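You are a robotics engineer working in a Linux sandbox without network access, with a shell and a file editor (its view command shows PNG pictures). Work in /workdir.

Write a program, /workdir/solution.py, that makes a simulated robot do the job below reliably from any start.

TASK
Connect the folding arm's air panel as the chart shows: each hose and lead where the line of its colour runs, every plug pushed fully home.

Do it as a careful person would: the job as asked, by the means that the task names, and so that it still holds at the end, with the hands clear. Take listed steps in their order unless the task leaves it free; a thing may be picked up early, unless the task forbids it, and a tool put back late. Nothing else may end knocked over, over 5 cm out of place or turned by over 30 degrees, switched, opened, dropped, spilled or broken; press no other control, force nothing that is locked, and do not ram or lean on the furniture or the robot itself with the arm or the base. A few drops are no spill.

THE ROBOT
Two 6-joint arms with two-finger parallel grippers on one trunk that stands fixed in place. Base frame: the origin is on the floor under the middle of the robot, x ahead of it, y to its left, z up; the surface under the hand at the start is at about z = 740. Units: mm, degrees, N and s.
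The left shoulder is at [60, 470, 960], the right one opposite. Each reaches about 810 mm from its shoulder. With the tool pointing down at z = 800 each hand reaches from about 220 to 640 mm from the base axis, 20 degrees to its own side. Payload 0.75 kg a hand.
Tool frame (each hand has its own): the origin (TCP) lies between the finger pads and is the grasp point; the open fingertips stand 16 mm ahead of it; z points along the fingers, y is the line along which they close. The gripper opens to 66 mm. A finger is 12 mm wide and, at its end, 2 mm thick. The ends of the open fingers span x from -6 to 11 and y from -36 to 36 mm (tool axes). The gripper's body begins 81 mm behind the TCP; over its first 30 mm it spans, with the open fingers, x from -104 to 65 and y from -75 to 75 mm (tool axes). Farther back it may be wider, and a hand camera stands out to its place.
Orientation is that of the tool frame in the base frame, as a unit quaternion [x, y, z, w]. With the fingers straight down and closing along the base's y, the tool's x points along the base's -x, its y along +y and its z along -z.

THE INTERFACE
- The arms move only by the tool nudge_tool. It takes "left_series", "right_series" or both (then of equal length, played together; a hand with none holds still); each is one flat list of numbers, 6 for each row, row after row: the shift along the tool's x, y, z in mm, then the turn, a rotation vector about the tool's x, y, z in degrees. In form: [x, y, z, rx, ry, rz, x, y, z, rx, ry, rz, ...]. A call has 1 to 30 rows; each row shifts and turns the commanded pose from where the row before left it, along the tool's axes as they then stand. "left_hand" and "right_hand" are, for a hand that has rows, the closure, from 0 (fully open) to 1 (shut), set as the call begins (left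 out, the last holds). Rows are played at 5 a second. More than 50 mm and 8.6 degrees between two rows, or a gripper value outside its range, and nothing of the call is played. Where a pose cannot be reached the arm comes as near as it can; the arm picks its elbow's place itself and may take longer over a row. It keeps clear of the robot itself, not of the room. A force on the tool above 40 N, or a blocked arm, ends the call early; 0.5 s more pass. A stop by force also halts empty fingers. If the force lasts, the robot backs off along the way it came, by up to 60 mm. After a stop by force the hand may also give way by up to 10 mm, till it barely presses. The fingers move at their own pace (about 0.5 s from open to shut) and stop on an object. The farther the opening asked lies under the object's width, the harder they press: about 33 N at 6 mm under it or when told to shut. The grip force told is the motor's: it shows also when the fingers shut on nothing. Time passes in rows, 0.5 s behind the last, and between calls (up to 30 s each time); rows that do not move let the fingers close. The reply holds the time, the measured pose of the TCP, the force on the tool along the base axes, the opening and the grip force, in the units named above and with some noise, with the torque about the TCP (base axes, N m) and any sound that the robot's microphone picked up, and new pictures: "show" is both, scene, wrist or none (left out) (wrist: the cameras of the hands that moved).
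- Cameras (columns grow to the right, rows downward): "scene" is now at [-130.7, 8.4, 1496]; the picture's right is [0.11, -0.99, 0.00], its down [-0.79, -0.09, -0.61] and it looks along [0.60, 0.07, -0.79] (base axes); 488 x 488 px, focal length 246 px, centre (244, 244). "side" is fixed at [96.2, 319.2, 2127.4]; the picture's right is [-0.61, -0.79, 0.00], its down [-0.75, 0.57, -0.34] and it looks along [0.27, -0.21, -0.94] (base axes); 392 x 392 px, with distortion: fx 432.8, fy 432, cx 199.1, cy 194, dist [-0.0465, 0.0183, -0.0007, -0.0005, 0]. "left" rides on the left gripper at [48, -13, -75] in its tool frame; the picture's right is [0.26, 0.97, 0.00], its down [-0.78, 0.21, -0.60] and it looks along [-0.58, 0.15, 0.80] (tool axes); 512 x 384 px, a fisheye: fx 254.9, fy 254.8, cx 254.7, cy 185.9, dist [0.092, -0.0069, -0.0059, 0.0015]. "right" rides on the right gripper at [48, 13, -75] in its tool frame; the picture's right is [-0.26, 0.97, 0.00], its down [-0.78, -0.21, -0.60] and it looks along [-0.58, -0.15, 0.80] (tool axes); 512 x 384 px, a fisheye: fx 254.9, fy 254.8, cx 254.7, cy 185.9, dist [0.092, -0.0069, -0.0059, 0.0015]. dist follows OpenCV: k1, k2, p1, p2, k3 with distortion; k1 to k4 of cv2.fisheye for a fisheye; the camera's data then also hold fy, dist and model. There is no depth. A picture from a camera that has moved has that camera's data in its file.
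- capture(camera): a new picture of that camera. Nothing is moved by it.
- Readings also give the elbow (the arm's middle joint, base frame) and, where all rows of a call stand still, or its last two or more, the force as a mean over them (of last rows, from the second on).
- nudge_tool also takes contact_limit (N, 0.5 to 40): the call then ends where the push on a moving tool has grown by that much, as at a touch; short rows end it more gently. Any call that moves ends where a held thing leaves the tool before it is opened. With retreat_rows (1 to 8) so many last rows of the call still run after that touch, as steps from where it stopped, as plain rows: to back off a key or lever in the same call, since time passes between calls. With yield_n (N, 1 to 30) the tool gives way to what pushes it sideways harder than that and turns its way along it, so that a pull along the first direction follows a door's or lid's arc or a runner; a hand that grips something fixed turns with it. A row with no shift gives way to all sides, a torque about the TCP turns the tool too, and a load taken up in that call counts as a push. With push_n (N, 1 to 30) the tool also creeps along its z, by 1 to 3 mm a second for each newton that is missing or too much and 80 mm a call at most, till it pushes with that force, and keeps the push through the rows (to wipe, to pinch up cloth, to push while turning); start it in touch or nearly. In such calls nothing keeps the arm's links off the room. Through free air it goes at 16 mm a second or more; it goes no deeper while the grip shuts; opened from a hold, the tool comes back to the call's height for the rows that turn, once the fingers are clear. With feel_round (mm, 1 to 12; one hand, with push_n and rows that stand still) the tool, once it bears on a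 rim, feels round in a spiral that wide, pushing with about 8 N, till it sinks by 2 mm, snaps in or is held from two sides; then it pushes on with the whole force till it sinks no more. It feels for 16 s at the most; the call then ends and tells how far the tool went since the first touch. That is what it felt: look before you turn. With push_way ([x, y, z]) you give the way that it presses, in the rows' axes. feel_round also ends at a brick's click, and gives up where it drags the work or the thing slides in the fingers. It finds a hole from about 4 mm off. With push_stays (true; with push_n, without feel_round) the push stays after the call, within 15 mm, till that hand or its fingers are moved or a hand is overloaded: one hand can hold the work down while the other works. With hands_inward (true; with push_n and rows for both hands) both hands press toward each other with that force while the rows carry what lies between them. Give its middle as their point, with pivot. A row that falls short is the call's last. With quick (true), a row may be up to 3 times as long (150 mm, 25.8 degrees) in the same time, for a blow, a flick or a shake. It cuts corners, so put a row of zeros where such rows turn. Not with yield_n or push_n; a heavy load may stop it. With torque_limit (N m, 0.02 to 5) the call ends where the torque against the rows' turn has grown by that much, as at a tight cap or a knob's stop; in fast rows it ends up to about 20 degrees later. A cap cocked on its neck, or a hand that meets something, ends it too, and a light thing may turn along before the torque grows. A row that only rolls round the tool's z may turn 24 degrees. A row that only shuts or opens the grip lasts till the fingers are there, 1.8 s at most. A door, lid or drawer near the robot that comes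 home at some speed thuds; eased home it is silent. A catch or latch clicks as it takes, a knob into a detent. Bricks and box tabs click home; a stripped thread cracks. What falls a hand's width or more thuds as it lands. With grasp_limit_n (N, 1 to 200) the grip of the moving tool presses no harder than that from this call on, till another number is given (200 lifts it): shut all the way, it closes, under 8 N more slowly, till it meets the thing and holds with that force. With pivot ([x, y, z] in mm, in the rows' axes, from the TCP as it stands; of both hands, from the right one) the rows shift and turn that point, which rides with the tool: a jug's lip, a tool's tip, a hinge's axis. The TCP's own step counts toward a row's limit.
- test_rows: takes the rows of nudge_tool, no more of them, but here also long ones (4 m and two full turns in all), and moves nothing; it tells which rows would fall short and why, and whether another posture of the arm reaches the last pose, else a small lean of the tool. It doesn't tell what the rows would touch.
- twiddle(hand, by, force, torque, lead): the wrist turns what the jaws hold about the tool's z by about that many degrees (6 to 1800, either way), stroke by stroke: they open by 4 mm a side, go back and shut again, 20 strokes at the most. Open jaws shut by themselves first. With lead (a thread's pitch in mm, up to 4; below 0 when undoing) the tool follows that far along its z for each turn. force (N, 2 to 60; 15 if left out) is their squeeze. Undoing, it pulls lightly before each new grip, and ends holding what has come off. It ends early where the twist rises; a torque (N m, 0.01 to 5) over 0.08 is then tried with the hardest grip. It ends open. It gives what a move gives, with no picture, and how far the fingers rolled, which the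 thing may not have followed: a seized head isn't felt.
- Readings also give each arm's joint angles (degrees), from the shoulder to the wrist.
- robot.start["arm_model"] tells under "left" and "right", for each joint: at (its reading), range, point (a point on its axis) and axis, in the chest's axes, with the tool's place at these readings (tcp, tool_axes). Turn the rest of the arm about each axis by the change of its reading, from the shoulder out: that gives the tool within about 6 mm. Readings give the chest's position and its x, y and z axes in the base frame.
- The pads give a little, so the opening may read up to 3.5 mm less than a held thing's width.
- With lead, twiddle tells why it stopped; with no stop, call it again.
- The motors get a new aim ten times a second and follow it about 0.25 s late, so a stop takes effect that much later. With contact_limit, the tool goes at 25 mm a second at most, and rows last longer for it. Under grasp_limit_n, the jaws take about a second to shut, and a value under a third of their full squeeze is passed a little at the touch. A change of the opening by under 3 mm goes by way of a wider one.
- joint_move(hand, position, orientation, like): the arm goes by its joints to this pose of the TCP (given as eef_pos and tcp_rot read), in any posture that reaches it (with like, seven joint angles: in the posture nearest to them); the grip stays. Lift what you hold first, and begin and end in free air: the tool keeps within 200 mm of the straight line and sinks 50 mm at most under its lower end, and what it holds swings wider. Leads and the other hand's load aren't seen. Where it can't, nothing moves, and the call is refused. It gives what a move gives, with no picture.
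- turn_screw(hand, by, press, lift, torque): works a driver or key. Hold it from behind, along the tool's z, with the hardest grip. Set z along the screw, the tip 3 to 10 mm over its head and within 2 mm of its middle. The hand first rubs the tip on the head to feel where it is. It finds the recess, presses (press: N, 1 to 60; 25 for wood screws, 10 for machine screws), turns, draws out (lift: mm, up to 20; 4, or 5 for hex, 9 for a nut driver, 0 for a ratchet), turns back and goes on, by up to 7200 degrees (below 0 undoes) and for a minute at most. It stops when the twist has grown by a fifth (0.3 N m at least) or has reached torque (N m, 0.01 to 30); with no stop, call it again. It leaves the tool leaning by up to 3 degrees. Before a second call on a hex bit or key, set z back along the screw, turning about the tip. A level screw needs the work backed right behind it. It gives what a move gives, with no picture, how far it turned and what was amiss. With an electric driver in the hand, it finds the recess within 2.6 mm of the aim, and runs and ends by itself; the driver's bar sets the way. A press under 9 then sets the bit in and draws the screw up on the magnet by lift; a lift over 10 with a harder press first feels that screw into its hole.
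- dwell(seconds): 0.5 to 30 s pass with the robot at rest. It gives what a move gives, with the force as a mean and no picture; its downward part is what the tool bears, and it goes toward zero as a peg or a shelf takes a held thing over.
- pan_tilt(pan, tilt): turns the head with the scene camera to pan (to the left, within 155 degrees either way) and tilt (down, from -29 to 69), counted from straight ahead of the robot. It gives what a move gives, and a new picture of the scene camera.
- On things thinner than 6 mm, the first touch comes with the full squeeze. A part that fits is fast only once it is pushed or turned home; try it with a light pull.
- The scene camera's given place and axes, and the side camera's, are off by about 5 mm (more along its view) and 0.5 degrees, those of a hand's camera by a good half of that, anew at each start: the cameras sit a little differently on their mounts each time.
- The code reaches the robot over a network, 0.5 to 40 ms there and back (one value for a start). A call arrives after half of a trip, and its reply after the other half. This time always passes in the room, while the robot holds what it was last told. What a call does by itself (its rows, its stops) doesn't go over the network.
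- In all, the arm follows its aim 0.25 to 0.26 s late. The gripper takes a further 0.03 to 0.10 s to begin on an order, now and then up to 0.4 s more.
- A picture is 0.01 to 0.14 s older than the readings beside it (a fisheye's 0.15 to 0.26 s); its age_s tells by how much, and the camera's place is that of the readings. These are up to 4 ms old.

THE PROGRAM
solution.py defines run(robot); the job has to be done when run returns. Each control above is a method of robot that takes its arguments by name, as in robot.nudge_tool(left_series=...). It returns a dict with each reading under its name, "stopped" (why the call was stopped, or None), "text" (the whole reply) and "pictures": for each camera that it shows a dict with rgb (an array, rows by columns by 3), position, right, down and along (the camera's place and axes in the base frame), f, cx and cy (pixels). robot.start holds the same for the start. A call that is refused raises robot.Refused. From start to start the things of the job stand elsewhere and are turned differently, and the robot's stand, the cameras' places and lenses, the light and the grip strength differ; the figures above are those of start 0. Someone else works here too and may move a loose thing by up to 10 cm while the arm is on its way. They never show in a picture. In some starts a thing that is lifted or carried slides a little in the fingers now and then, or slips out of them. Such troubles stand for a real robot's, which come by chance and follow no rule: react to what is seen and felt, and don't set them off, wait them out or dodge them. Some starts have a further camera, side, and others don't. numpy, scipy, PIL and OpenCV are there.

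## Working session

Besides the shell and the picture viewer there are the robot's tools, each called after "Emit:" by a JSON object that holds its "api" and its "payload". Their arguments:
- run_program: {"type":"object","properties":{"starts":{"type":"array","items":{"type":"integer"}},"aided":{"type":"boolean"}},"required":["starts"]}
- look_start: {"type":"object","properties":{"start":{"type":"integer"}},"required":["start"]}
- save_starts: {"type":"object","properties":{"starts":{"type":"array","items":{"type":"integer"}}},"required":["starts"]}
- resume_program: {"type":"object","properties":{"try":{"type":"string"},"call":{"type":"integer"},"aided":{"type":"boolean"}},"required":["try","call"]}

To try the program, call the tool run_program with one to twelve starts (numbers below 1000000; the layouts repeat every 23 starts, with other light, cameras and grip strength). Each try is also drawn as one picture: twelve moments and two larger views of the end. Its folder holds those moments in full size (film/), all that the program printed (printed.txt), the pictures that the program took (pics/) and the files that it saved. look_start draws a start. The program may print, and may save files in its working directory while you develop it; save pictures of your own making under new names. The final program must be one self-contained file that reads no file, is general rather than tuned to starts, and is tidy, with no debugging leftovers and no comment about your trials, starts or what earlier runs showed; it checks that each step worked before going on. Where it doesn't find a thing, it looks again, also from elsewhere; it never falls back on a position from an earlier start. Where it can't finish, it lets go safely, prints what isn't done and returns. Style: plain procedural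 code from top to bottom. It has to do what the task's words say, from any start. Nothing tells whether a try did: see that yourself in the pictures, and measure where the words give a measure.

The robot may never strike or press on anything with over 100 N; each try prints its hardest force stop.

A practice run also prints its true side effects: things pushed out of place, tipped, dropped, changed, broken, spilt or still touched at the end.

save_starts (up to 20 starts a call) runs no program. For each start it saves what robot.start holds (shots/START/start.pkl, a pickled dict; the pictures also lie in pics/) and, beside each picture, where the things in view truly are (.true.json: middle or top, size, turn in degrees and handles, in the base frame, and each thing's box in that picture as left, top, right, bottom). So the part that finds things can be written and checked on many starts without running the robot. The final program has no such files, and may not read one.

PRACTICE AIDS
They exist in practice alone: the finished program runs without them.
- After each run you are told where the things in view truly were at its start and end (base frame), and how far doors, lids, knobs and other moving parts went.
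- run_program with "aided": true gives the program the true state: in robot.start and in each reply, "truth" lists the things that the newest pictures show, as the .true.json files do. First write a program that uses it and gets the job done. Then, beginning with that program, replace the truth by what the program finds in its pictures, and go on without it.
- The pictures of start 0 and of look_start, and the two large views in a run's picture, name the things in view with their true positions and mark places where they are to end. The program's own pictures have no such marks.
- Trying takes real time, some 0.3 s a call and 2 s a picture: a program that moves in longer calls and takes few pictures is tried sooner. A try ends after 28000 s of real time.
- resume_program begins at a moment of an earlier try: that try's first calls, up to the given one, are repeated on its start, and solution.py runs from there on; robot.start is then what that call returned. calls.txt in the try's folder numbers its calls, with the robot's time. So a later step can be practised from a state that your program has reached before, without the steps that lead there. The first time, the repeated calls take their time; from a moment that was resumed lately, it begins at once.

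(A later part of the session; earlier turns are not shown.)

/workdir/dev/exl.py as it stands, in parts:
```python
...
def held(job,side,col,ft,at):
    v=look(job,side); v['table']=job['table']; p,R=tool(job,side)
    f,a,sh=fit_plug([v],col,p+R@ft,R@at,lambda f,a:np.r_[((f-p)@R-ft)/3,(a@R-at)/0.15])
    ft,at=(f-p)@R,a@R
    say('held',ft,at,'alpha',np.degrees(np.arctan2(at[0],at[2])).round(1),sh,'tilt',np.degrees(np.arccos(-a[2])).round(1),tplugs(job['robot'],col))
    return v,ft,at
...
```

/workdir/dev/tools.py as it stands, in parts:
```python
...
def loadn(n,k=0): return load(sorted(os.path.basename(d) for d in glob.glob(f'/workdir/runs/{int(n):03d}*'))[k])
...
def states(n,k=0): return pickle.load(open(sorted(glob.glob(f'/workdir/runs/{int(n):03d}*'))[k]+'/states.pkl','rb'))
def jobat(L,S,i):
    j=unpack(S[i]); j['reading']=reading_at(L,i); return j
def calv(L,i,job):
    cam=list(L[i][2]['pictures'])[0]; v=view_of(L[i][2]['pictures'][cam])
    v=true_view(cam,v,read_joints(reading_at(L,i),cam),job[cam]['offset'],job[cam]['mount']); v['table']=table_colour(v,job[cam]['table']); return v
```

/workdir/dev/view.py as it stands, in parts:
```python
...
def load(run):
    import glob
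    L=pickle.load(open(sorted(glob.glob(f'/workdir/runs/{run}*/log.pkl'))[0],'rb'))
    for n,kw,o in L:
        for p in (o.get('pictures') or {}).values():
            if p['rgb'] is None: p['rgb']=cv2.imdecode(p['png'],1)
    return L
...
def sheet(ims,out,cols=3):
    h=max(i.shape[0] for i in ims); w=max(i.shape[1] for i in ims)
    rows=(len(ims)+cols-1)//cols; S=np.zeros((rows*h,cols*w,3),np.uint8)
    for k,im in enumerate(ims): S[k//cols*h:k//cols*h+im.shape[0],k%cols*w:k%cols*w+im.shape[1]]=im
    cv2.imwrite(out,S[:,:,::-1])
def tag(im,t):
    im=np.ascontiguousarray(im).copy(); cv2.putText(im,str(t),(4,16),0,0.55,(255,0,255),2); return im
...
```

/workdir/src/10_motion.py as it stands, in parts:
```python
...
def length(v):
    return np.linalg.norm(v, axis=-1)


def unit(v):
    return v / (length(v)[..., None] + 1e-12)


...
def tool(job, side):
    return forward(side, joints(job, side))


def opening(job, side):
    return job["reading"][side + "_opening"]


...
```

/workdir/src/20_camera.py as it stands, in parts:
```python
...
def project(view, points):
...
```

```bash
cd /workdir; cat dev/rec.py dev/tools.py dev/q.sh dev/view.py dev/ed.py dev/lay.py dev/t19.py; ls runs/012_start0 | head -30
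```

```text
import pickle, time, copy, glob, traceback
np.set_printoptions(precision=1, suppress=True, linewidth=200)
LOG=[]; STATES={}; JOB=[None]
def snap():
    if JOB[0] is not None:
        j={k:v for k,v in JOB[0].items() if k not in ('robot','reading','sightings','cables')}
        STATES[len(LOG)-1]=dict(copy.deepcopy(j),cables={k:np.packbits(v>0) for k,v in JOB[0]['cables'].items()})
class Rec:
    def __init__(s, robot):
        s.r=robot; s.start=robot.start; s.Refused=robot.Refused; s.truth=robot.start.get('truth')
        LOG.append(('start',{},robot.start))
    def __getattr__(s,name):
        def f(**kw):
            snap()
            out=getattr(s.r,name)(**kw)
            o=dict(out)
            if o.get('pictures'): o['pictures']={c:dict(p,rgb=None,png=cv2.imencode('.png',p['rgb'])[1]) for c,p in o['pictures'].items()}
            LOG.append((name,kw,o))
            if out.get('truth'): s.truth=out['truth']
            extra=[k for k in out if k not in KNOWN and 'mean force' not in k and 'joints allow' not in k]
            if out['stopped'] or extra: print('   [%d]'%(len(LOG)-1),str(out['stopped']).split('hand):')[-1][:70],{k[-22:]:out[k] for k in extra})
            return out
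        return f
KNOWN=['stops so far','stopped','text','t','chest position','chest axes','head pan, tilt','truth','pictures','taken','arm_model']+[s+k for s in ('left_','right_') for k in ('eef_pos','tcp_rot','contact_force','torque','opening','grasp_force','joint angles','elbow')]
def save():
    snap(); pickle.dump(LOG,open('log.pkl','wb')); pickle.dump(STATES,open('states.pkl','wb'))
def unpack(s):
    s=dict(s); s['cables']={k:np.unpackbits(v)[:TABLE[...,0].size].reshape(TABLE.shape[:2]).astype(float) for k,v in s['cables'].items()}; s['sightings']=[]; return s
def restore(job,run,call):
    job.update(unpack(pickle.load(open(glob.glob('/workdir/runs/%03d*/states.pkl'%run)[0],'rb'))[call]))
def say(*a): print(len(LOG)-1,*a,flush=True)
def say_if(c,*a):
    if c: say(*a)
def tplugs(rb,col): return ' '.join('T%d,%d,%d/%d'%(*t['centre'],t['tilt']) for t in rb.truth or [] if t['name'].startswith(col) and 'plug' in t['name'])
def shown(plugs): return ' '.join('%s%.1f,%.1f,%.1f h%.0f r%.0f s%.2f'%(p['colour'][:3],*(p['face']-12*p['axis']),bearing(p['axis']),rise_of(p['axis']),p.get('share',0)) for p in plugs)
def force(job,side):
    r=job['reading']; return 'F%s'%np.array(r.get(side+'_mean force',r[side+'_contact_force'])).round()
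_run,_new_job=run,new_job
def new_job(robot):
    JOB[0]=_new_job(robot); return JOB[0]
RESUME=None
def run(robot):
    rb=Rec(robot); t0=time.time()
    try:
        if RESUME: job=new_job(rb); restore(job,*RESUME[:2]); RESUME[2](job)
        else: _run(rb)
    finally:
        save(); print('real',round(time.time()-t0),'sim',JOB[0]['reading']['t'],JOB[0]['reading'].get('stops so far'))
def inhand(h):
    p=unit(h['axis']*[1,0,1]); return 'along %.1f perp %.1f y %.1f a %.1f'%(h['face']@p,h['face']@np.cross([0,1,0],p),h['face'][1],np.degrees(np.arctan2(p[0],p[2])))
import sys,pickle,glob,os
sys.path.insert(0,'/workdir/dev')
from view import load,pics,sheet,tag
for _f in sorted(glob.glob('/workdir/src/*.py')): exec(compile(open(_f).read(),_f,'exec'))
exec(open('/workdir/dev/rec.py').read())
np.set_printoptions(precision=2,suppress=True,linewidth=170)
def loadn(n,k=0): return load(sorted(os.path.basename(d) for d in glob.glob(f'/workdir/runs/{int(n):03d}*'))[k])
def getv(L,i,cam=None,table=None):
    P=L[i][2]['pictures']; v=view_of(P[cam] if cam else list(P.values())[0])
    v['table']=table_colour(v,np.array([190.,175,150])) if table is None else table
    return v
def reading_at(L,i):
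    while 'left_eef_pos' not in L[i][2]: i-=1
    return L[i][2]
def toolat(L,i,side): return tool({'reading':reading_at(L,i)},side)
def draw_plug(v,col,face,axis,half=50,z=4):
    pts,_=outline(v['position'],face,axis,KIND[col]['radius']); uv=project(v,pts); c=project(v,face-8*axis).astype(int)
    o=c-half; M=np.array([[z,0,-o[0]*z],[0,z,-o[1]*z]],float)
    im=cv2.warpAffine(v['rgb'],M,(2*half*z,2*half*z),flags=cv2.INTER_CUBIC)
    sp,_,f=find_edges(v,col,face,axis,2)
    for u,s,k in zip(uv,sp,f):
        cv2.circle(im,tuple(((u-o)*z).round().astype(int).tolist()),1,(255,255,255) if k and np.linalg.norm(u-s)<0.9 else (255,0,255),-1)
    cv2.circle(im,tuple(((project(v,face+KIND[col]['pin']*axis)-o)*z).round().astype(int).tolist()),2,(0,255,255),-1)
    return im
def states(n,k=0): return pickle.load(open(sorted(glob.glob(f'/workdir/runs/{int(n):03d}*'))[k]+'/states.pkl','rb'))
def jobat(L,S,i):
    j=unpack(S[i]); j['reading']=reading_at(L,i); return j
def calv(L,i,job):
    cam=list(L[i][2]['pictures'])[0]; v=view_of(L[i][2]['pictures'][cam])
    v=true_view(cam,v,read_joints(reading_at(L,i),cam),job[cam]['offset'],job[cam]['mount']); v['table']=table_colour(v,job[cam]['table']); return v
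#!/bin/bash
# q.sh run from to : compact log (empty searches collapsed)
f=$(ls -d /workdir/runs/$1*|head -1)/printed.txt
awk -v a=${2:-0} -v b=${3:-99999} '{n=$1; gsub(/[\[\]]/,"",n); if(n+0>0) cur=n+0; if(cur>=a&&cur<=b) print}' $f | grep -vE 'search [a-z]+ \[[^]]*\]  ?(T.*)?$' | sed -e "s/' since the first touch'/went/; s/, 'd in row.*//; s/it sank and bears again.*commanded pos/SANK/; s/  */ /g" | cut -c1-${4:-150}
import sys,pickle,cv2,numpy as np
def load(run):
    import glob
    L=pickle.load(open(sorted(glob.glob(f'/workdir/runs/{run}*/log.pkl'))[0],'rb'))
    for n,kw,o in L:
        for p in (o.get('pictures') or {}).values():
            if p['rgb'] is None: p['rgb']=cv2.imdecode(p['png'],1)
    return L
def pics(L):
    return [(i,c,p) for i,(n,kw,o) in enumerate(L) for c,p in o.get('pictures',{}).items()]
def sheet(ims,out,cols=3):
    h=max(i.shape[0] for i in ims); w=max(i.shape[1] for i in ims)
    rows=(len(ims)+cols-1)//cols; S=np.zeros((rows*h,cols*w,3),np.uint8)
    for k,im in enumerate(ims): S[k//cols*h:k//cols*h+im.shape[0],k%cols*w:k%cols*w+im.shape[1]]=im
    cv2.imwrite(out,S[:,:,::-1])
def tag(im,t):
    im=np.ascontiguousarray(im).copy(); cv2.putText(im,str(t),(4,16),0,0.55,(255,0,255),2); return im
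if __name__=='__main__':
    L=load(sys.argv[1]); P=pics(L)
    sel=[int(a) for a in sys.argv[2].split(',')] if ',' in sys.argv[2] else range(*[int(a) for a in sys.argv[2].split(':')])
    sc=float(sys.argv[4]) if len(sys.argv)>4 else 1
    sheet([tag(cv2.resize(p['rgb'],None,fx=sc,fy=sc,interpolation=cv2.INTER_CUBIC if sc>1 else cv2.INTER_AREA),f'{i}{c[0]}') for i,c,p in P if i in sel],'/workdir/v/s.png',int(sys.argv[3]) if len(sys.argv)>3 else 3)
import glob
def rep(old,new,count=1):
    hits=[f for f in sorted(glob.glob('/workdir/src/*.py')) if old in open(f).read()]
    assert len(hits)>=1,('not found',old[:60])
    n=sum(open(f).read().count(old) for f in hits)
    assert count==0 or n==count,(n,old[:60])
    for f in hits: s=open(f).read(); open(f,'w').write(s.replace(old,new))
def fn(name,new):
    "replace a whole top-level function"
    import re
    for f in sorted(glob.glob('/workdir/src/*.py')):
        s=open(f).read(); m=re.search(r'^def %s\(.*?(?=\n\n\n|\n*\Z)'%name,s,re.S|re.M)
        if m:
            s=s[:m.start()]+new.strip('\n')+s[m.end():] if new else s[:m.start()]+s[m.end():].lstrip('\n')
            open(f,'w').write(s); return
    raise Exception(name)
from tools import *
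import json
def layout(k):
    th={}
    for kk in (k,k+23):
        for f in glob.glob(f'/workdir/shots/{kk}/pics/*.true.json'):
            for t in json.load(open(f))['things']:
                th[(t['name'],tuple(np.round(np.array(t.get('centre',t.get('top')))/3).astype(int)))]=t
        if th: break
    return list(th.values())
if __name__=='__main__':
  for k in range(23):
    T=layout(k); s=''
    for c in KIND:
        P=[t for t in T if t['name'].startswith(c) and 'plug' in t['name']]
        s+=' '+c[:2]+':'+'/'.join('%d,%d'%tuple(t['centre'][:2]) for t in P)
    print(k,s)
from tools import *
ims=[]
for k,i,col,g in ((0,798,'blue',None),(0,88,'yellow',None),(0,300,'green',None),(0,619,'black',None),(0,818,'blue',1),(0,91,'yellow',1),(1,973,'black',1)):
    L=loadn(12,k); S=states(12,k); job=jobat(L,S,i); v=calv(L,i,job); side=list(L[i][2]['pictures'])[0]
    pl,ax=tool(job,side)
    if g: p=carried_by(pl,ax,{'colour':col,'face':np.array([12.,0,22.5]),'axis':unit(np.array([1.,0,1]))}); p=refit_plug(v,p,np.eye(3),np.array([4,4,3]),np.array([1,1,6]))
    else:
        P=find_plugs(v,col,lambda p:length(p-pl)<50)
        p=P[0] if P else refit_plug(v,{'colour':col,'face':np.array([585,-180,746.5]),'axis':direction(107.)},np.eye(3),np.array([7,7,1]),np.array([1,1,6]))
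    print(i,shown([p]))
    a=p['axis']; c=unit(np.cross(a,middle_of(p)-v['position']))
    t,s=np.meshgrid(np.arange(20,-50,-0.07),np.arange(-10,10,0.1))
    im=read(v['image'],project(v,p['face']+t[...,None]*a+s[...,None]*c))
    im=np.uint8(np.clip((im/255)**0.7*255,0,255)).copy()
    for m in range(-45,20,5): cv2.line(im,(int((20-m)/0.07),0),(int((20-m)/0.07),14 if m else 30),(255,0,255),1)
    for m in range(-8,9,1): cv2.line(im,(0,int((m+10)/0.1)),(10 if m%5 else 25,int((m+10)/0.1)),(255,0,255),1)
    e=v['position']-middle_of(p); print(' elev',np.degrees(np.arcsin(unit(e)@a)).round(1),length(e).round())
    ims.append(im)
sheet(ims,'/workdir/v/s.png',1)
calls.txt
film
film.png
log.pkl
pics
printed.txt
solution.py
states.pkl
```

View /workdir/start0/pics/000_scene.png

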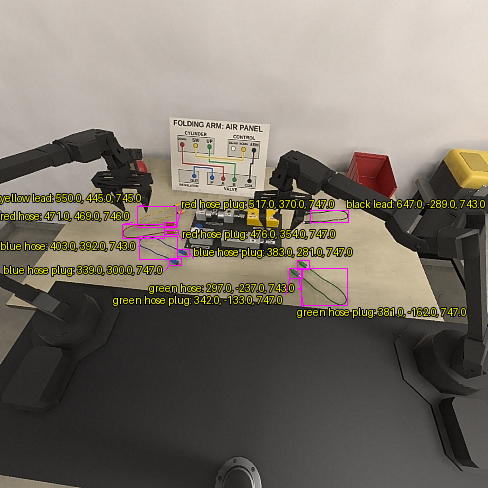

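View /workdir/runs/012_start0/film.png

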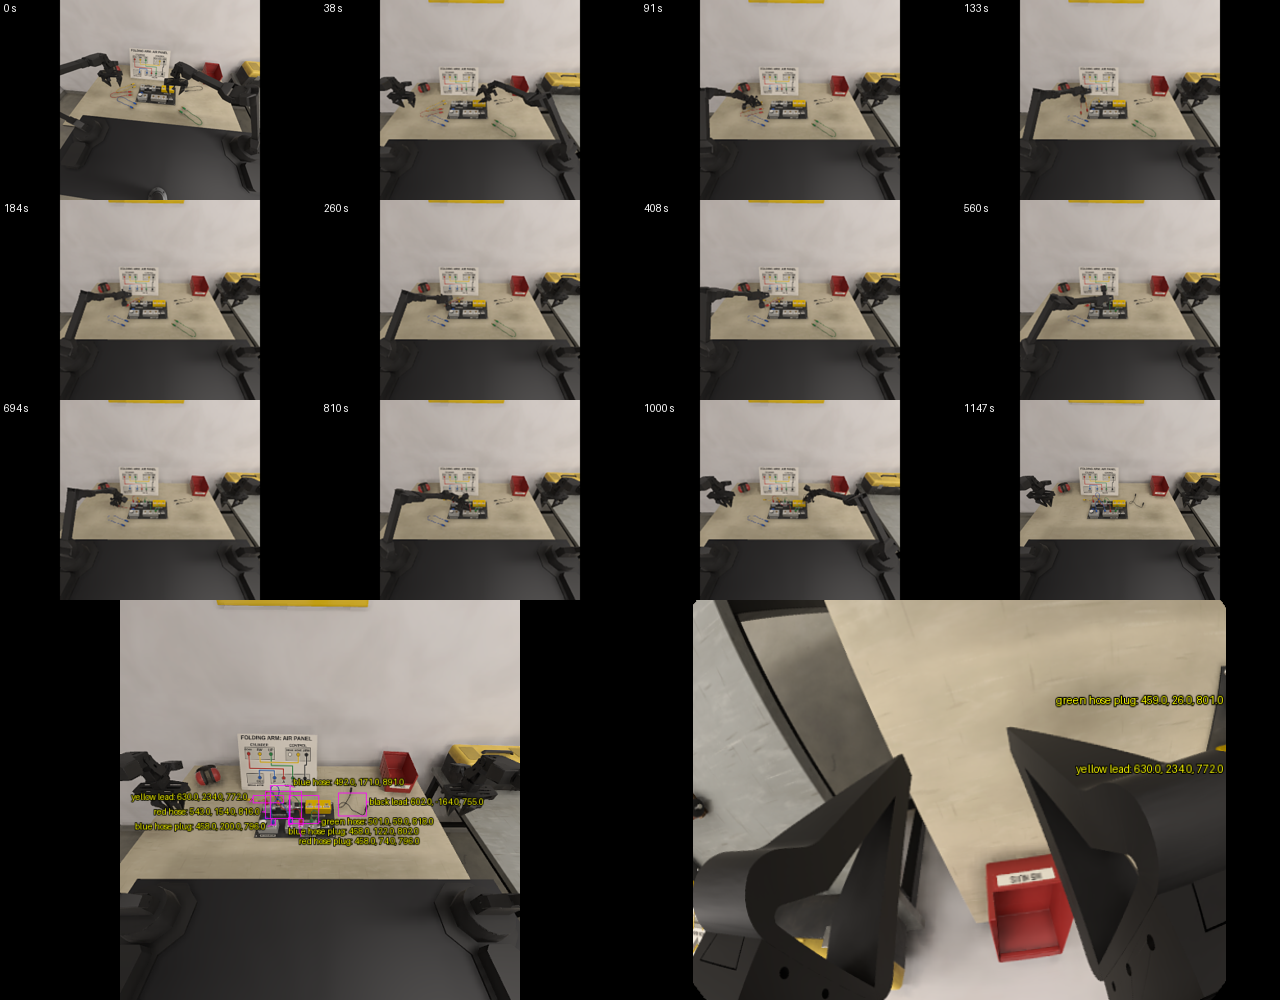

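```bash
cd /workdir; dev/q.sh 012_start0 40 420 170 | head -120; python3 - <<'E'
import pickle
L=pickle.load(open('runs/012_start0/log.pkl','rb'))
r=L[100][2]
print([k for k in r])
print(r['text'][:1500])
for t in L[88][2].get('truth',[]): print(t)
E
```

```text
45 cal [454. -40.7 0.6] [-0.6 -0.5 0.3 2. 1.6 0.8] [ 3. 1.7 0.3 -0.3 0.1 -0. ] [-1.4 -0.1 -0. 3.2 2.1 -3. ] [ 0.7 -0.7 0.2 -0.1 0.2 -0. ]
45 chart [(np.float64(268.0), 500, np.float64(40.0), np.float64(260.0), 1010, 0.45), (np.float64(278.0), 500, np.float64(260.0), np.float64(480.0), 1010, 0.45)] 45
45 table yel592.9,351.1,747.1 h-60 r-0 s0.72 yel586.5,346.1,749.5 h-51 r-21 s0.70 yel628.0,370.2,746.8 h-55 r-0 s0.82 yel586.2,343.6,747.0 h-55 r-0 s0.82
45 table gre373.2,-166.3,747.2 h55 r0 s0.90 gre333.8,-138.4,747.5 h55 r0 s0.85 gre381.4,-156.2,747.4 h55 r0 s0.80
45 table red473.7,361.3,747.8 h-77 r-0 s0.80 red515.6,378.7,748.2 h-80 r-0 s0.72 red510.5,375.9,748.7 h-78 r-0 s1.00 red470.2,359.4,747.3 h-77 r0 s0.95 red511.4,371.8,747
45 table bla584.8,-195.1,747.8 h106 r-0 s0.97 bla630.5,-181.7,747.8 h106 r-0 s0.90
45 table blu378.8,284.4,747.1 h-112 r-0 s0.95 blu332.8,303.7,746.7 h-112 r0 s0.90 blu376.8,286.2,747.1 h-112 r0 s0.90
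47 search yellow [627. 372. 740.] yel585.7,344.5,748.7 h-50 r-20 s0.68 yel626.6,370.4,749.6 h-47 r-19 s0.68 T591,344,746/90 T633,370,746/90
47 PLAN yellow SW 7.2 left (0, 0, 35) ('yel571.0,378.3,746.5 h-60 r0 s0.00', (0, 0, 45)) t 74.4
49 near yel587.3,340.2,747.1 h-56 r-0 s0.82
51 over yel587.2,339.3,748.8 h-56 r-0 s1.00
53 close yel587.6,339.5,748.5 h-57 r-0 s0.95 off [-0.8 -1.4 0.6] z 755.8 F[-9. 2. 7.]
54 grip 11.6 along 22.2 perp -7.2 y 0.0 a 54.6 F[-6. 1. 6.]
56 held along 21.4 perp -7.5 y -0.5 a 54.4 [1.5, 7] 0.775
59 set down [ 3.3 -0.8 2. ] F[-4. -0. 6.] T579,383,747/90 T610,391,747/90
62 close yel575.1,377.8,747.5 h-53 r0 s0.70 off [-2.5 -1.3 -0.1] z 754.4 F[1. 0. 4.]
63 grip 11.6 along 22.7 perp -6.8 y -0.0 a 44.9 F[-0. -1. 4.]
65 held along 22.7 perp -7.3 y -0.3 a 45.0 [1.5, 7] 0.575
65 plug in SW left cost 0.6 16.0
67 held along 23.5 perp -8.8 y 0.7 a 45.1 [1.5, 7] 0.675
67 socket [ 0.5 -1.2 1.3] 2 True
69 held along 24.1 perp -9.6 y 0.5 a 45.1 [1.5, 7] 0.575
69 socket [ 0.4 -1.8 0. ] 3 True
72 dab [ 0.8 -0.1 3.8] T579,192,813/1 T703,354,747/90
73 dabbed [ 1.4 0.5 -4.2] F[-14. 9. 10.] T580,192,805/2 T703,354,747/90
 [74] None {'heard': 'snap'}
74 press 12 [ 0.7 0.3 -1.1] [-0. -0.8 0.2] F[-17. 10. 16.]
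76 held along 24.2 perp -6.8 y 0.1 a 45.1 [0.5, 7] 0.55
76 proud -0.9 snap F[-9. 5. 11.] T580,193,798/1 T703,353,747/90
81 search yellow [585. 361. 740.] yel704.9,358.7,745.5 h9 r-0 s0.88 T580,193,798/1 T703,353,747/90
81 PLAN yellow HOME 6.4 left (0, 0, 45) False t 117.8
84 near yel702.6,351.4,749.8 h6 r-0 s0.82
86 over yel701.8,350.7,749.0 h7 r-0 s1.00
88 close yel702.2,351.4,749.2 h6 r-0 s1.00 off [-0.6 2.2 -0.4] z 756.4 F[-8. 3. 7.]
89 grip 11.6 along 24.6 perp -7.1 y -0.0 a 44.7 F[-3. 1. 5.]
91 held along 23.8 perp -6.4 y -1.1 a 44.6 [1.5, 7] 0.575
91 plug in HOME left cost 2.5 -24.0
93 held along 23.8 perp -7.3 y 0.6 a 44.8 [1.5, 7] 0.5
93 socket [-2.3 -0.8 -0.1] 3 True
95 held along 24.1 perp -8.4 y 0.7 a 44.8 [1.5, 7] 0.45
95 socket [-2.3 -0.8 -0.6] 3 True
98 dab [0.3 0.2 4. ] T580,193,798/1 T579,-3,813/1
99 dabbed [ 0.3 -0.7 -3.2] F[0. 1. 6.] T580,193,798/1 T579,-4,805/2
100 socket [-1.8 -1. -0.3] 2 False
100 held along 21.7 perp -2.5 y 0.4 a 44.8 [5, 0.5] 0.175
100 touched [ 0.5 -0.8 9.7]
104 dab [-1.5 -1. 1.2] T580,193,798/1 T577,-4,807/3
105 dabbed [ 1.3 -1.1 -0.7] F[-10. 9. 7.] T580,193,798/1 T580,-4,805/1
106 socket [-1.6 -1.1 -0.2] 2 False
106 held along 21.0 perp -8.2 y 0.5 a 44.7 [5, 0.5] 0.3
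106 touched [ 1.1 -1.4 9.7]
110 dab [0.2 0.6 4.4] T580,193,798/1 T579,-3,810/1
111 dabbed [ 0.6 -1.1 -1. ] F[-12. 14. 9.] T580,193,798/1 T579,-4,805/2
112 socket [-1.7 -1. -0.3] 2 False
112 held along 20.4 perp -8.0 y 0.7 a 44.7 [5, 0.5] 0.25
112 touched [ 0.6 -0.8 9.7]
116 dab [-0.7 0.9 2.3] T580,193,798/1 T578,-2,807/1
117 dabbed [ 1.5 -1.1 -1.5] F[-10. 12. 10.] T580,193,798/1 T580,-4,804/1
118 socket [-1.7 -0.9 -0.5] 2 False
118 held along 19.2 perp -6.6 y 0.2 a 44.7 [5, 0.5] 0.225
118 touched [ 0.1 -0.9 9.7]
122 dab [-0.5 -0.4 3. ] T580,193,798/1 T580,-4,807/1
123 dabbed [ 1.1 -1.3 -1. ] F[-14. 14. 12.] T580,193,798/1 T581,-5,803/2
124 socket [-1.5 -0.9 -0.6] 2 False
124 held along 18.6 perp -7.4 y 0.5 a 44.7 [5, 0.5] 0.225
124 touched [ 2.1 -1.5 9.7]
128 dab [1.3 0.7 3. ] T580,193,798/1 T580,-3,807/2
129 dabbed [ 2.4 -1.5 1.4] F[-12. 14. 11.] T580,193,798/1 T581,-5,805/3
130 socket [-1.7 -1. -0.3] 2 False
130 held along 20.4 perp -7.9 y 0.6 a 44.8 [5, 0.5] 0.275
130 touched [ 3.2 -1.7 9.7]
135 set down [ 5. -0.3 12.5] F[-4. 1. 14.] T580,193,798/1 T712,360,756/94
141 search yellow [703. 358. 740.] yel702.5,353.9,744.7 h62 r0 s0.97 T580,193,798/1 T704,349,749/78
141 PLAN yellow HOME 17.4 left (0, -22, 20) ('yel631.9,360.5,746.5 h15 r0 s0.00', (0, 0, 45)) t 196.6
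143 near yel701.7,351.1,751.0 h60 r0 s0.95
147 over yel700.2,351.8,753.3 h61 r0 s0.95
149 close yel700.5,351.4,752.3 h60 r0 s0.93 off [-1.3 3.5 -3.5] z 764.0 F[-14. 5. 7.]
151 close yel700.7,351.5,751.8 h60 r0 s0.90 off [-1.1 3.9 -3.4] z 763.5 F[ 2. -3. 14.]
152 grip 11.6 along 18.1 perp -10.6 y -0.0 a 69.3 F[ 3. -2. 8.]
154 held along 18.2 perp -10.0 y -0.1 a 69.2 [1.5, 7] 0.7
157 set down [ 3.2 -0.5 4.9] F[-9. 3. 7.] T580,193,798/1 T636,361,750/75
160 close yel635.8,359.8,752.1 h34 r0 s0.07 off [-2.2 -4.4 2.9] z 755.9 F[2. 0. 5.]
165 search yellow [630. 360. 740.] yel635.6,368.3,746.7 h72 r-0 s0.82 T580,193,798/0 T640,363,748/84
165 PLAN yellow HOME 13.9 left (0, -12, 20) ('yel631.9,360.5,746.5 h15 r0 s0.00', (0, 0, 45)) t 233.9
167 near yel638.1,365.4,749.8 h72 r0 s1.00
169 over yel636.4,365.5,750.7 h71 r0 s1.00
171 close yel636.3,365.3,750.8 h72 r0 s1.00 off [-1. 1.2 -2.2] z 761.7 F[-11. 3. 8.]
173 close yel636.2,365.4,750.5 h72 r0 s1.00 off [-1.1 2.1 -2.5] z 761.8 F[-13. 3. 10.]
174 grip 11.6 along 18.1 perp -11.0 y -0.0 a 69.7 F[-10. 3. 6.]
176 held along 17.9 perp -10.5 y -0.2 a 69.6 [1.5, 7] 0.775
179 set down [ 2.9 -0.1 2.9] F[-7. 2. 6.] T580,193,798/0 T637,361,748/83
182 close yel641.1,363.5,749.8 h29 r-0 s0.70 off [ 4.4 -2.2 0.9] z 755.7 F[1. 1. 7.]
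185 close yel647.4,367.1,749.7 h43 r0 s0.75 off [ 4.9 -2.1 -0.1] z 756.5 F[-8. 4. 3.]
 [187] the force on the tool passed its limit at 44 N (the readings are from {'d in row 3 (left hand)': 'the force on the tool passed its limit at 44 N (the readings are 
188 close yel647.0,370.4,750.3 h57 r-0 s0.70 off [ 4.4 -2.3 -4.6] z 761.7 F[-2. 1. 3.]
 [189] the force on the tool passed its limit at 47 N (the readings are from {'d in row 3 (left hand)': 'the force on the tool passed its limit at 47 N (the readings are 
 [190] the force on the tool passed its limit at 47 N (the readings are from {'d in row 3 (left hand)': 'the force on the tool passed its limit at 47 N (the readings are 
191 close yel639.9,370.5,748.5 h62 r-0 s0.82 off [ 2. -2.1 -11.2] z 766.5 F[-3. -0. 8.]
 [192] the force on the tool passed its limit at 40 N (the readings are from {'d in row 1 (left hand)': 'the force on the tool passed its limit at 40 N (the readings are 
192 grip 0.0 along 27.6 perp -17.0 y -0.0 a 41.5 F[ 2. -3. 6.]
199 search yellow [630. 360. 740.] yel643.6,370.1,746.4 h75 r-0 s0.82 T580,193,798/0 T647,364,748/82
199 PLAN yellow HOME 14.0 left (0, -12, 20) ('yel631.9,360.5,746.5 h15 r0 s0.00', (0, 0, 45)) t 277.9
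201 near yel644.3,367.2,750.4 h72 r0 s1.00
204 settle [ 0.7 -0.1 3.4]
205 over yel643.3,367.3,751.4 h72 r0 s1.00
207 close yel643.5,367.0,751.1 h72 r0 s1.00 off [-0.3 1.4 -2.1] z 761.9 F[-15. 4. 9.]
209 close yel643.1,367.0,751.1 h72 r-0 s1.00 off [-0.5 2.2 -1.9] z 761.8 F[-16. 2. 11.]
210 grip 11.6 along 18.7 perp -10.3 y -0.0 a 69.5 F[-13. 3. 9.]
212 held along 18.7 perp -9.6 y -0.4 a 69.5 [1.5, 7] 0.775
215 set down [1.9 1.3 3.2] F[-7. 2. 10.] T580,193,798/0 T635,362,748/81
 [217] the held thing left the tool; the commanded pose is now the measured {'d in row 3 (left hand)': 'the held thing left the tool; the commanded pose is now the measur
218 close yel640.8,363.4,754.5 h30 r0 s0.60 off [ 0.7 -1.6 -2.1] z 763.3 F[-8. 2. 2.]
220 close yel647.6,366.0,751.4 h55 r-0 s0.07 off [ 1.8 -4.3 -7. ] z 765.1 F[ 1. -1. 2.]
226 search yellow [630. 360. 740.] yel650.6,366.2,746.2 h72 r-0 s0.95 T580,193,798/0 T653,361,748/82
226 PLAN yellow HOME 14.2 left (0, -12, 20) ('yel631.9,360.5,746.5 h15 r0 s0.00', (0, 0, 45)) t 315.0
228 near yel650.2,363.5,750.9 h71 r0 s1.00
230 over yel649.5,363.3,751.8 h71 r0 s1.00
232 close yel649.0,363.2,751.3 h71 r0 s0.97 off [-0.2 1.9 -1.9] z 761.9 F[-9. 2. 8.]
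233 grip 11.6 along 19.0 perp -10.4 y -0.0 a 69.7 F[-11. 4. 5.]
235 held along 19.1 perp -10.1 y -0.4 a 69.6 [1.5, 7] 0.725
['stopped', 'text', 'taken', 'truth', 'pictures']
taken
{'name': 'blue hose', 'centre': [403.0, 392.0, 743.0], 'corners': [[348.0, 322.0, 747.0], [392.0, 303.0, 747.0], [445.0, 448.0, 742.0], [410.0, 461.0, 742.0]], 'top_z': 748.0}
{'name': 'blue hose plug', 'centre': [339.0, 300.0, 747.0], 'size': [15.0, 15.0, 52.0], 'yaw': 150.0, 'tilt': 90, 'foot_top_z': [740.0, 755.0]}
{'name': 'blue hose plug', 'centre': [383.0, 281.0, 747.0], 'size': [15.0, 15.0, 52.0], 'yaw': 149.0, 'tilt': 90, 'foot_top_z': [740.0, 755.0]}
{'name': 'red hose', 'centre': [592.0, 359.0, 745.0], 'corners': [[495.0, 357.0, 747.0], [527.0, 303.0, 747.0], [662.0, 372.0, 746.0], [646.0, 403.0, 743.0]], 'top_z': 748.0}
{'name': 'red hose plug', 'centre': [473.0, 348.0, 748.0], 'size': [15.0, 15.0, 52.0], 'yaw': 110.0, 'tilt': 90, 'foot_top_z': [740.0, 755.0]}
{'name': 'red hose plug', 'centre': [504.0, 296.0, 748.0], 'size': [15.0, 15.0, 52.0], 'yaw': 105.0, 'tilt': 90, 'foot_top_z': [739.0, 756.0]}
{'name': 'green hose', 'centre': [297.0, -237.0, 743.0], 'corners': [[241.0, -283.0, 742.0], [265.0, -301.0, 742.0], [367.0, -181.0, 747.0], [328.0, -153.0, 747.0]], 'top_z': 748.0}
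{'name': 'green hose plug', 'centre': [342.0, -133.0, 747.0], 'size': [15.0, 15.0, 52.0], 'yaw': -32.0, 'tilt': 90, 'foot_top_z': [740.0, 755.0]}
{'name': 'green hose plug', 'centre': [381.0, -162.0, 747.0], 'size': [15.0, 15.0, 52.0], 'yaw': -27.0, 'tilt': 90, 'foot_top_z': [740.0, 755.0]}
{'name': 'black lead', 'centre': [647.0, -289.0, 743.0], 'corners': [[600.0, -213.0, 746.0], [649.0, -362.0, 742.0], [679.0, -354.0, 742.0], [646.0, -200.0, 746.0]], 'top_z': 747.0}
{'name': 'black lead plug', 'centre': [594.0, -192.0, 746.0], 'size': [13.0, 13.0, 48.0], 'yaw': 24.0, 'tilt': 90, 'foot_top_z': [740.0, 753.0]}
{'name': 'black lead plug', 'centre': [640.0, -179.0, 746.0], 'size': [13.0, 13.0, 48.0], 'yaw': 32.0, 'tilt': 90, 'foot_top_z': [740.0, 753.0]}
{'name': 'yellow lead', 'centre': [580.0, 287.0, 778.0], 'corners': [[524.0, 284.0, 766.0], [580.0, 192.0, 820.0], [682.0, 351.0, 746.0], [663.0, 348.0, 746.0]], 'top_z': 844.0}
{'name': 'yellow lead plug', 'centre': [580.0, 193.0, 798.0], 'size': [13.0, 13.0, 48.0], 'yaw': -157.0, 'tilt': 1, 'foot_top_z': [774.0, 822.0]}
{'name': 'yellow lead plug', 'centre': [703.0, 353.0, 747.0], 'size': [13.0, 13.0, 48.0], 'yaw': 97.0, 'tilt': 90, 'foot_top_z': [737.0, 756.0]}
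{'name': 'chart', 'centre': [822.0, 214.0, 873.0], 'size': [420.0, 193.0, 265.0], 'yaw': -91.0, 'tilt': 0, 'foot_top_z': [740.0, 1005.0]}
```

```bash
cd /workdir; grep -h " held " runs/012_start0/printed.txt | awk '{print $1}' | tr '\n' ' '; echo; grep -h "PLAN" runs/012_start0/printed.txt | cut -c1-60 | tr '\n' ';'; cat > dev/t20.py <<'E'
from tools import *
ims=[]
for k,idx in ((0,(56,69,91,99+1,154,818)),(1,(973,))):
    L=loadn(12,k)
    for i in idx:
        p=list(L[i][2]['pictures'].values())[0]
        ims.append(tag(cv2.resize(p['rgb'][60:300,130:370],None,fx=2,fy=2,interpolation=cv2.INTER_CUBIC),i))
sheet(ims,'/workdir/v/s.png',4)
E
cd dev; python3 t20.py
```

```text
56 65 67 69 76 91 93 95 100 106 112 118 124 130 154 176 212 [217] 235 258 280 303 306 308 318 359 379 388 390 392 400 440 449 451 453 460 474 508 526 529 531 536 542 548 554 560 566 585 587 589 594 600 608 668 714 717 719 724 730 736 742 748 754 776 778 780 787 818 820 822 831 840 
47 PLAN yellow SW 7.2 left (0, 0, 35) ('yel571.0,378.3,746.5;81 PLAN yellow HOME 6.4 left (0, 0, 45) False t 117.8;141 PLAN yellow HOME 17.4 left (0, -22, 20) ('yel631.9,360.5;165 PLAN yellow HOME 13.9 left (0, -12, 20) ('yel631.9,360.5;199 PLAN yellow HOME 14.0 left (0, -12, 20) ('yel631.9,360.5;226 PLAN yellow HOME 14.2 left (0, -12, 20) ('yel631.9,360.5;246 PLAN yellow HOME 13.7 left (0, -12, 20) ('yel631.9,360.5;269 PLAN yellow HOME 14.7 left (0, -12, 20) ('yel631.9,360.5;293 PLAN green B 4.0 right (0, 0, 45) False t 417.5;324 PLAN green UP 14.9 left (0, 22, 5) ('gre329.5,-1.9,747.5;345 PLAN green UP 23.2 left (0, 22, 5) ('gre329.5,-1.9,747.5;370 PLAN green UP 10.1 left (0, 0, 5) ('gre329.5,38.1,747.5 ;407 PLAN red DOWN 13.8 left (0, 0, 5) ('red591.9,360.5,747.5;411 PLAN red DOWN 16.1 left (0, 0, 5) ('red591.9,360.5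,747.5;428 PLAN red DOWN 21.8 left (0, 0, 5) ('red591.9,360.5,747.5;465 PLAN red A 9.1 left (0, 0, 5) ('red571.7,401.0,747.5 h30;494 PLAN red A 8.5 left (0, 0, 5) ('red531.7,381.0,747.5 h30;576 PLAN red A 2.5 left (0, 0, 45) False t 777.5;615 PLAN black ARM 5.9 right (0, -12, 39) False t 826.3;628 PLAN black ARM 14.0 right (0, -12, 39) False t 844.4;639 PLAN black ARM 14.1 right (0, -22, 20) ('bla590.5,-258.1;657 PLAN black ARM 22.0 right (0, -22, 20) ('bla590.5,-258.1;679 PLAN black ARM 3.0 right (0, 0, 45) False t 917.7;683 PLAN black ARM 3.1 right (0, 0, 45) False t 929.9;694 PLAN black ARM 3.2 right (0, 0, 45) False t 949.4;705 PLAN black ARM 11.3 right (0, 0, 45) False t 968.8;767 PLAN blue OUT 1.3 left (0, 0, 45) False t 1054.2;792 PLAN blue P 3.5 left (0, 12, 45) False t 1085.1;807 PLAN blue P 11.7 left (0, 12, 45) False t 1101.4;
```

View /workdir/v/s.png

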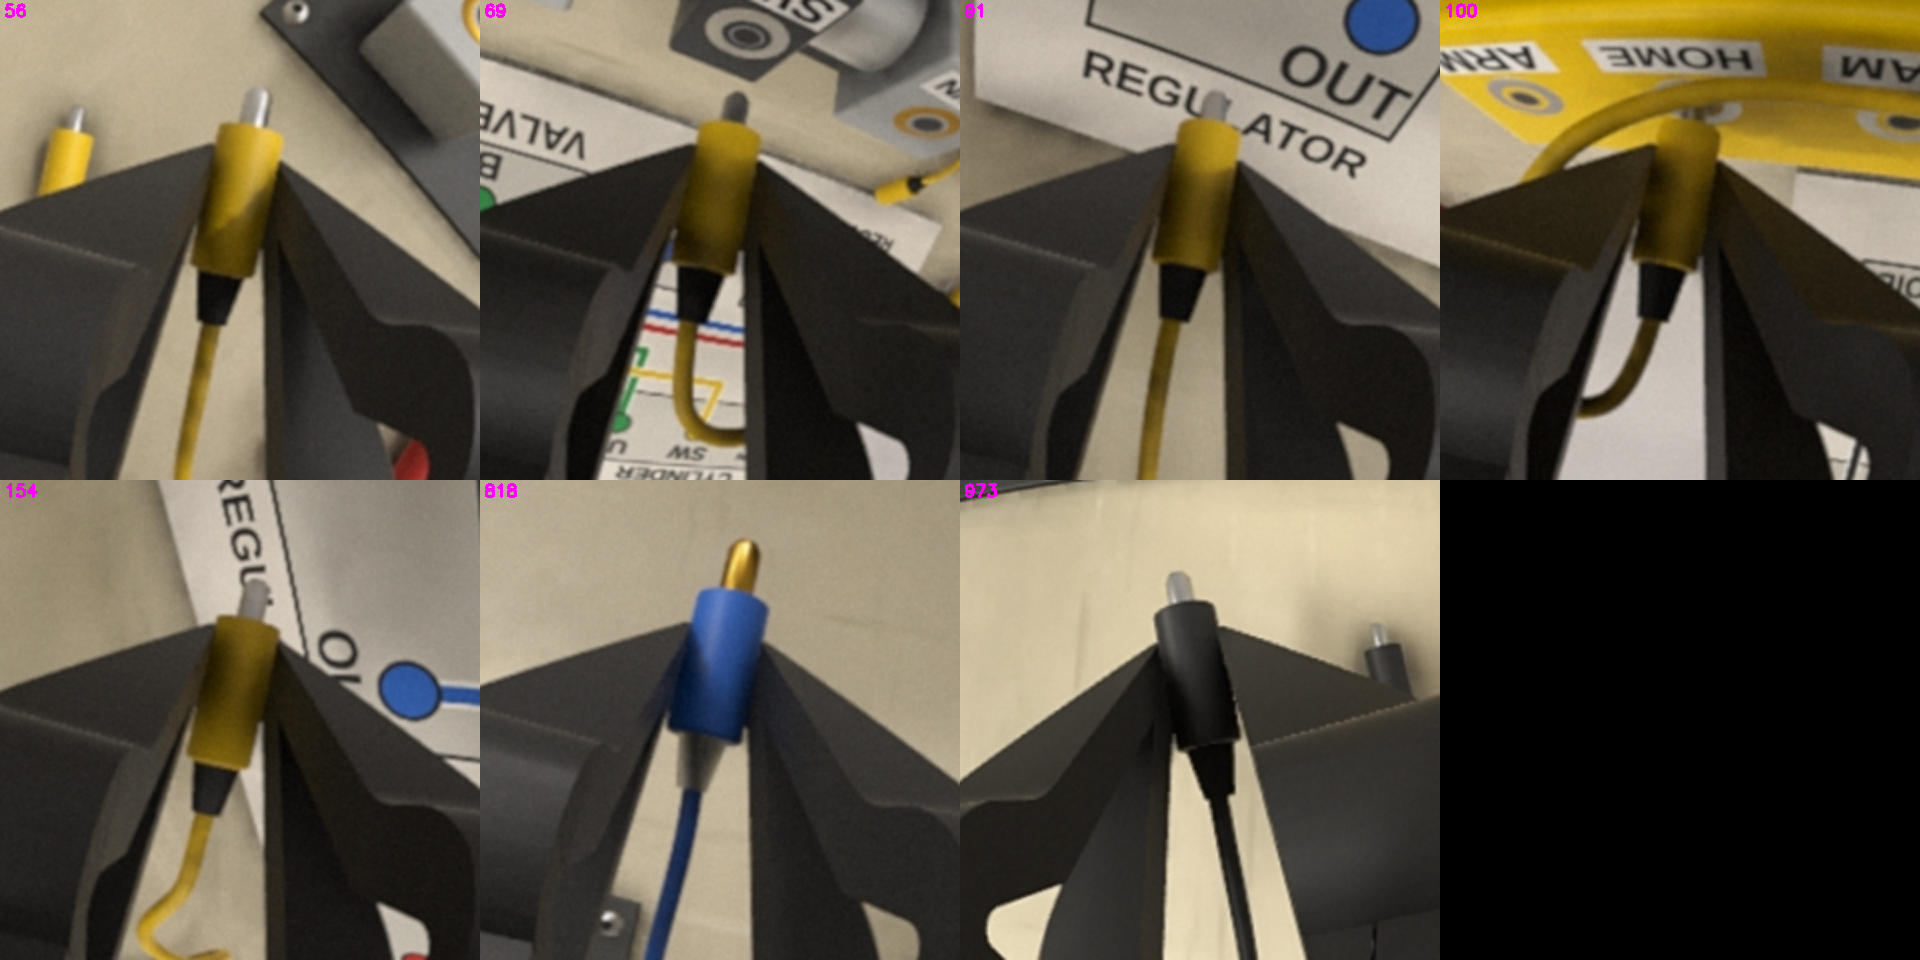

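```bash
cd /workdir/dev; cat > mkheld.py <<'E'
from tools import *
import sys
D=[]
for n,k in [tuple(map(int,a.split(':'))) for a in sys.argv[2:]]:
    L=loadn(n,k); S=states(n,k)
    for i,(name,kw,o) in enumerate(L):
        if name!='capture' or i not in S or 'panel' not in S[i]: continue
        job=jobat(L,S,i); side=kw['camera']
        if job[side]['width']!=0 or not 10<opening(job,side)<15: continue
        pl,ax=tool(job,side)
        T=[t for t in o.get('truth') or [] if 'plug' in t['name'] and length(np.array(t['centre'])-pl)<25]
        if not T: continue
        t=T[0]; v=calv(L,i,job)
        w={q:v[q] for q in ('f','fy','cx','cy','dist','model','rgb','table')}
        w['position']=(v['position']-pl)@ax; w['axes']=ax.T@v['axes']
        al=np.arange(0,150,0.25); a=np.stack([np.sin(np.radians(al)),0*al,np.cos(np.radians(al))],-1)@ax.T
        tl=np.degrees(np.arccos(-a[:,2]))
        e=np.abs(tl-t['tilt']); cand=[al[j] for j in range(1,len(al)-1) if e[j]<=e[j-1] and e[j]<=e[j+1] and e[j]<3]
        D.append(dict(id=(n,k,i),view=w,colour=t['name'].split()[0],tilt=t['tilt'],alphas=cand,centre=(np.array(t['centre'])-pl)@ax,z=pl[2],side=side,up=ax[2],opening=opening(job,side)))
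pickle.dump(D,open(sys.argv[1],'wb'))
print(len(D))
import collections
print(collections.Counter((d['colour'],d['tilt']>40) for d in D))
print([(d['id'][1:],d['colour'][:2],d['alphas']) for d in D if d['tilt']>40])
E
python3 mkheld.py /workdir/v/held.pkl 12:0 12:1 12:2 | sed 's/np.float64//g'
```

```text
210
Counter({('yellow', False): 60, ('red', False): 47, ('red', True): 28, ('yellow', True): 18, ('green', False): 14, ('blue', False): 12, ('green', True): 10, ('black', False): 10, ('blue', True): 8, ('black', True): 3})
[((0, 56), 'ye', [(55.25)]), ((0, 65), 'ye', [(44.75)]), ((0, 91), 'ye', [(42.25)]), ((0, 154), 'ye', [(54.5)]), ((0, 176), 'ye', [(63.0)]), ((0, 212), 'ye', [(60.75)]), ((0, 235), 'ye', [(63.5)]), ((0, 258), 'ye', [(64.75)]), ((0, 280), 'ye', [(60.5)]), ((0, 303), 'gr', [(45.5)]), ((0, 359), 'gr', [(84.5)]), ((0, 379), 'gr', [(77.0)]), ((0, 388), 'gr', [(37.75)]), ((0, 440), 're', [(85.75)]), ((0, 449), 're', [(44.25)]), ((0, 474), 're', [(78.25)]), ((0, 508), 're', [(86.25)]), ((0, 526), 're', [(45.25)]), ((0, 585), 're', [(46.0)]), ((0, 668), 'bl', [(67.75)]), ((0, 714), 'bl', [(45.75)]), ((0, 776), 'bl', [(44.75)]), ((0, 818), 'bl', [(46.5)]), ((1, 56), 'ye', [(55.5)]), ((1, 65), 'ye', [(45.25)]), ((1, 133), 'ye', [(48.75)]), ((1, 192), 'ye', [(48.25)]), ((1, 250), 'ye', [(70.0)]), ((1, 262), 'ye', [(45.0)]), ((1, 320), 'ye', [(55.0)]), ((1, 381), 'ye', [(44.25)]), ((1, 437), 'gr', [(45.0)]), ((1, 470), 'gr', [(50.0)]), ((1, 542), 're', [(86.25)]), ((1, 551), 're', [(62.75)]), ((1, 609), 're', [(45.75)]), ((1, 666), 're', [(77.5)]), ((1, 686), 're', [(71.5)]), ((1, 695), 're', [(55.5)]), ((1, 704), 're', [(103.75)]), ((1, 710), 're', [(115.0)]), ((1, 716), 're', [(115.75)]), ((1, 722), 're', [(116.75)]), ((1, 728), 're', [(117.75)]), ((1, 734), 're',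 [(117.75)]), ((1, 753), 're', [(85.0)]), ((1, 771), 're', [(59.0)]), ((1, 831), 're', [(46.25)]), ((1, 858), 're', [(91.5)]), ((1, 864), 're', [(92.25)]), ((1, 870), 're', [(92.25)]), ((1, 891), 're', [(48.0)]), ((1, 973), 'bl', [(45.75)]), ((1, 1044), 'bl', [(44.75)]), ((1, 1069), 'bl', [(83.25)]), ((1, 1078), 'bl', [(46.25)]), ((2, 61), 'ye', [(50.75)]), ((2, 205), 'gr', [(45.0)]), ((2, 233), 'gr', [(83.75)]), ((2, 253), 'gr', [(84.75)]), ((2, 273), 'gr', [(86.0)]), ((2, 407), 're', [(45.25)]), ((2, 436), 're', [(85.25)]), ((2, 445), 're', [(38.75)]), ((2, 577), 'bl', [(45.5)]), ((2, 602), 'bl', [(85.0)]), ((2, 611), 'bl', [(46.75)])]
```

```bash
cd /workdir/dev; cat > t21.py <<'E'
from tools import *
D=pickle.load(open('/workdir/v/held.pkl','rb'))
ims=[]
for id in [(0,388),(0,818),(1,695),(1,666),(1,1069),(0,91),(0,154),(1,250),(1,973),(0,668)]:
    d=[d for d in D if d['id'][1:]==id][0]; v=d['view']
    c=project(v,d['centre']); 
    a=np.radians(d['alphas'][0]); u=unit(project(v,d['centre']+np.array([np.sin(a),0,np.cos(a)]))-c); n=np.array([-u[1],u[0]])
    t,s=np.meshgrid(np.arange(80,-80,-1/6),np.arange(-32,32,1/6),indexing='ij')
    px=(c+t[...,None]*u+s[...,None]*n).astype(np.float32)
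    im=cv2.remap(v['rgb'],px[...,0],px[...,1],cv2.INTER_CUBIC)
    ims.append(tag(np.uint8((im/255)**0.7*255),'%s %.0f'%(id,d['alphas'][0])))
sheet(ims,'/workdir/v/s.png',5)
E
python3 t21.py
```

```text
(no output)
```

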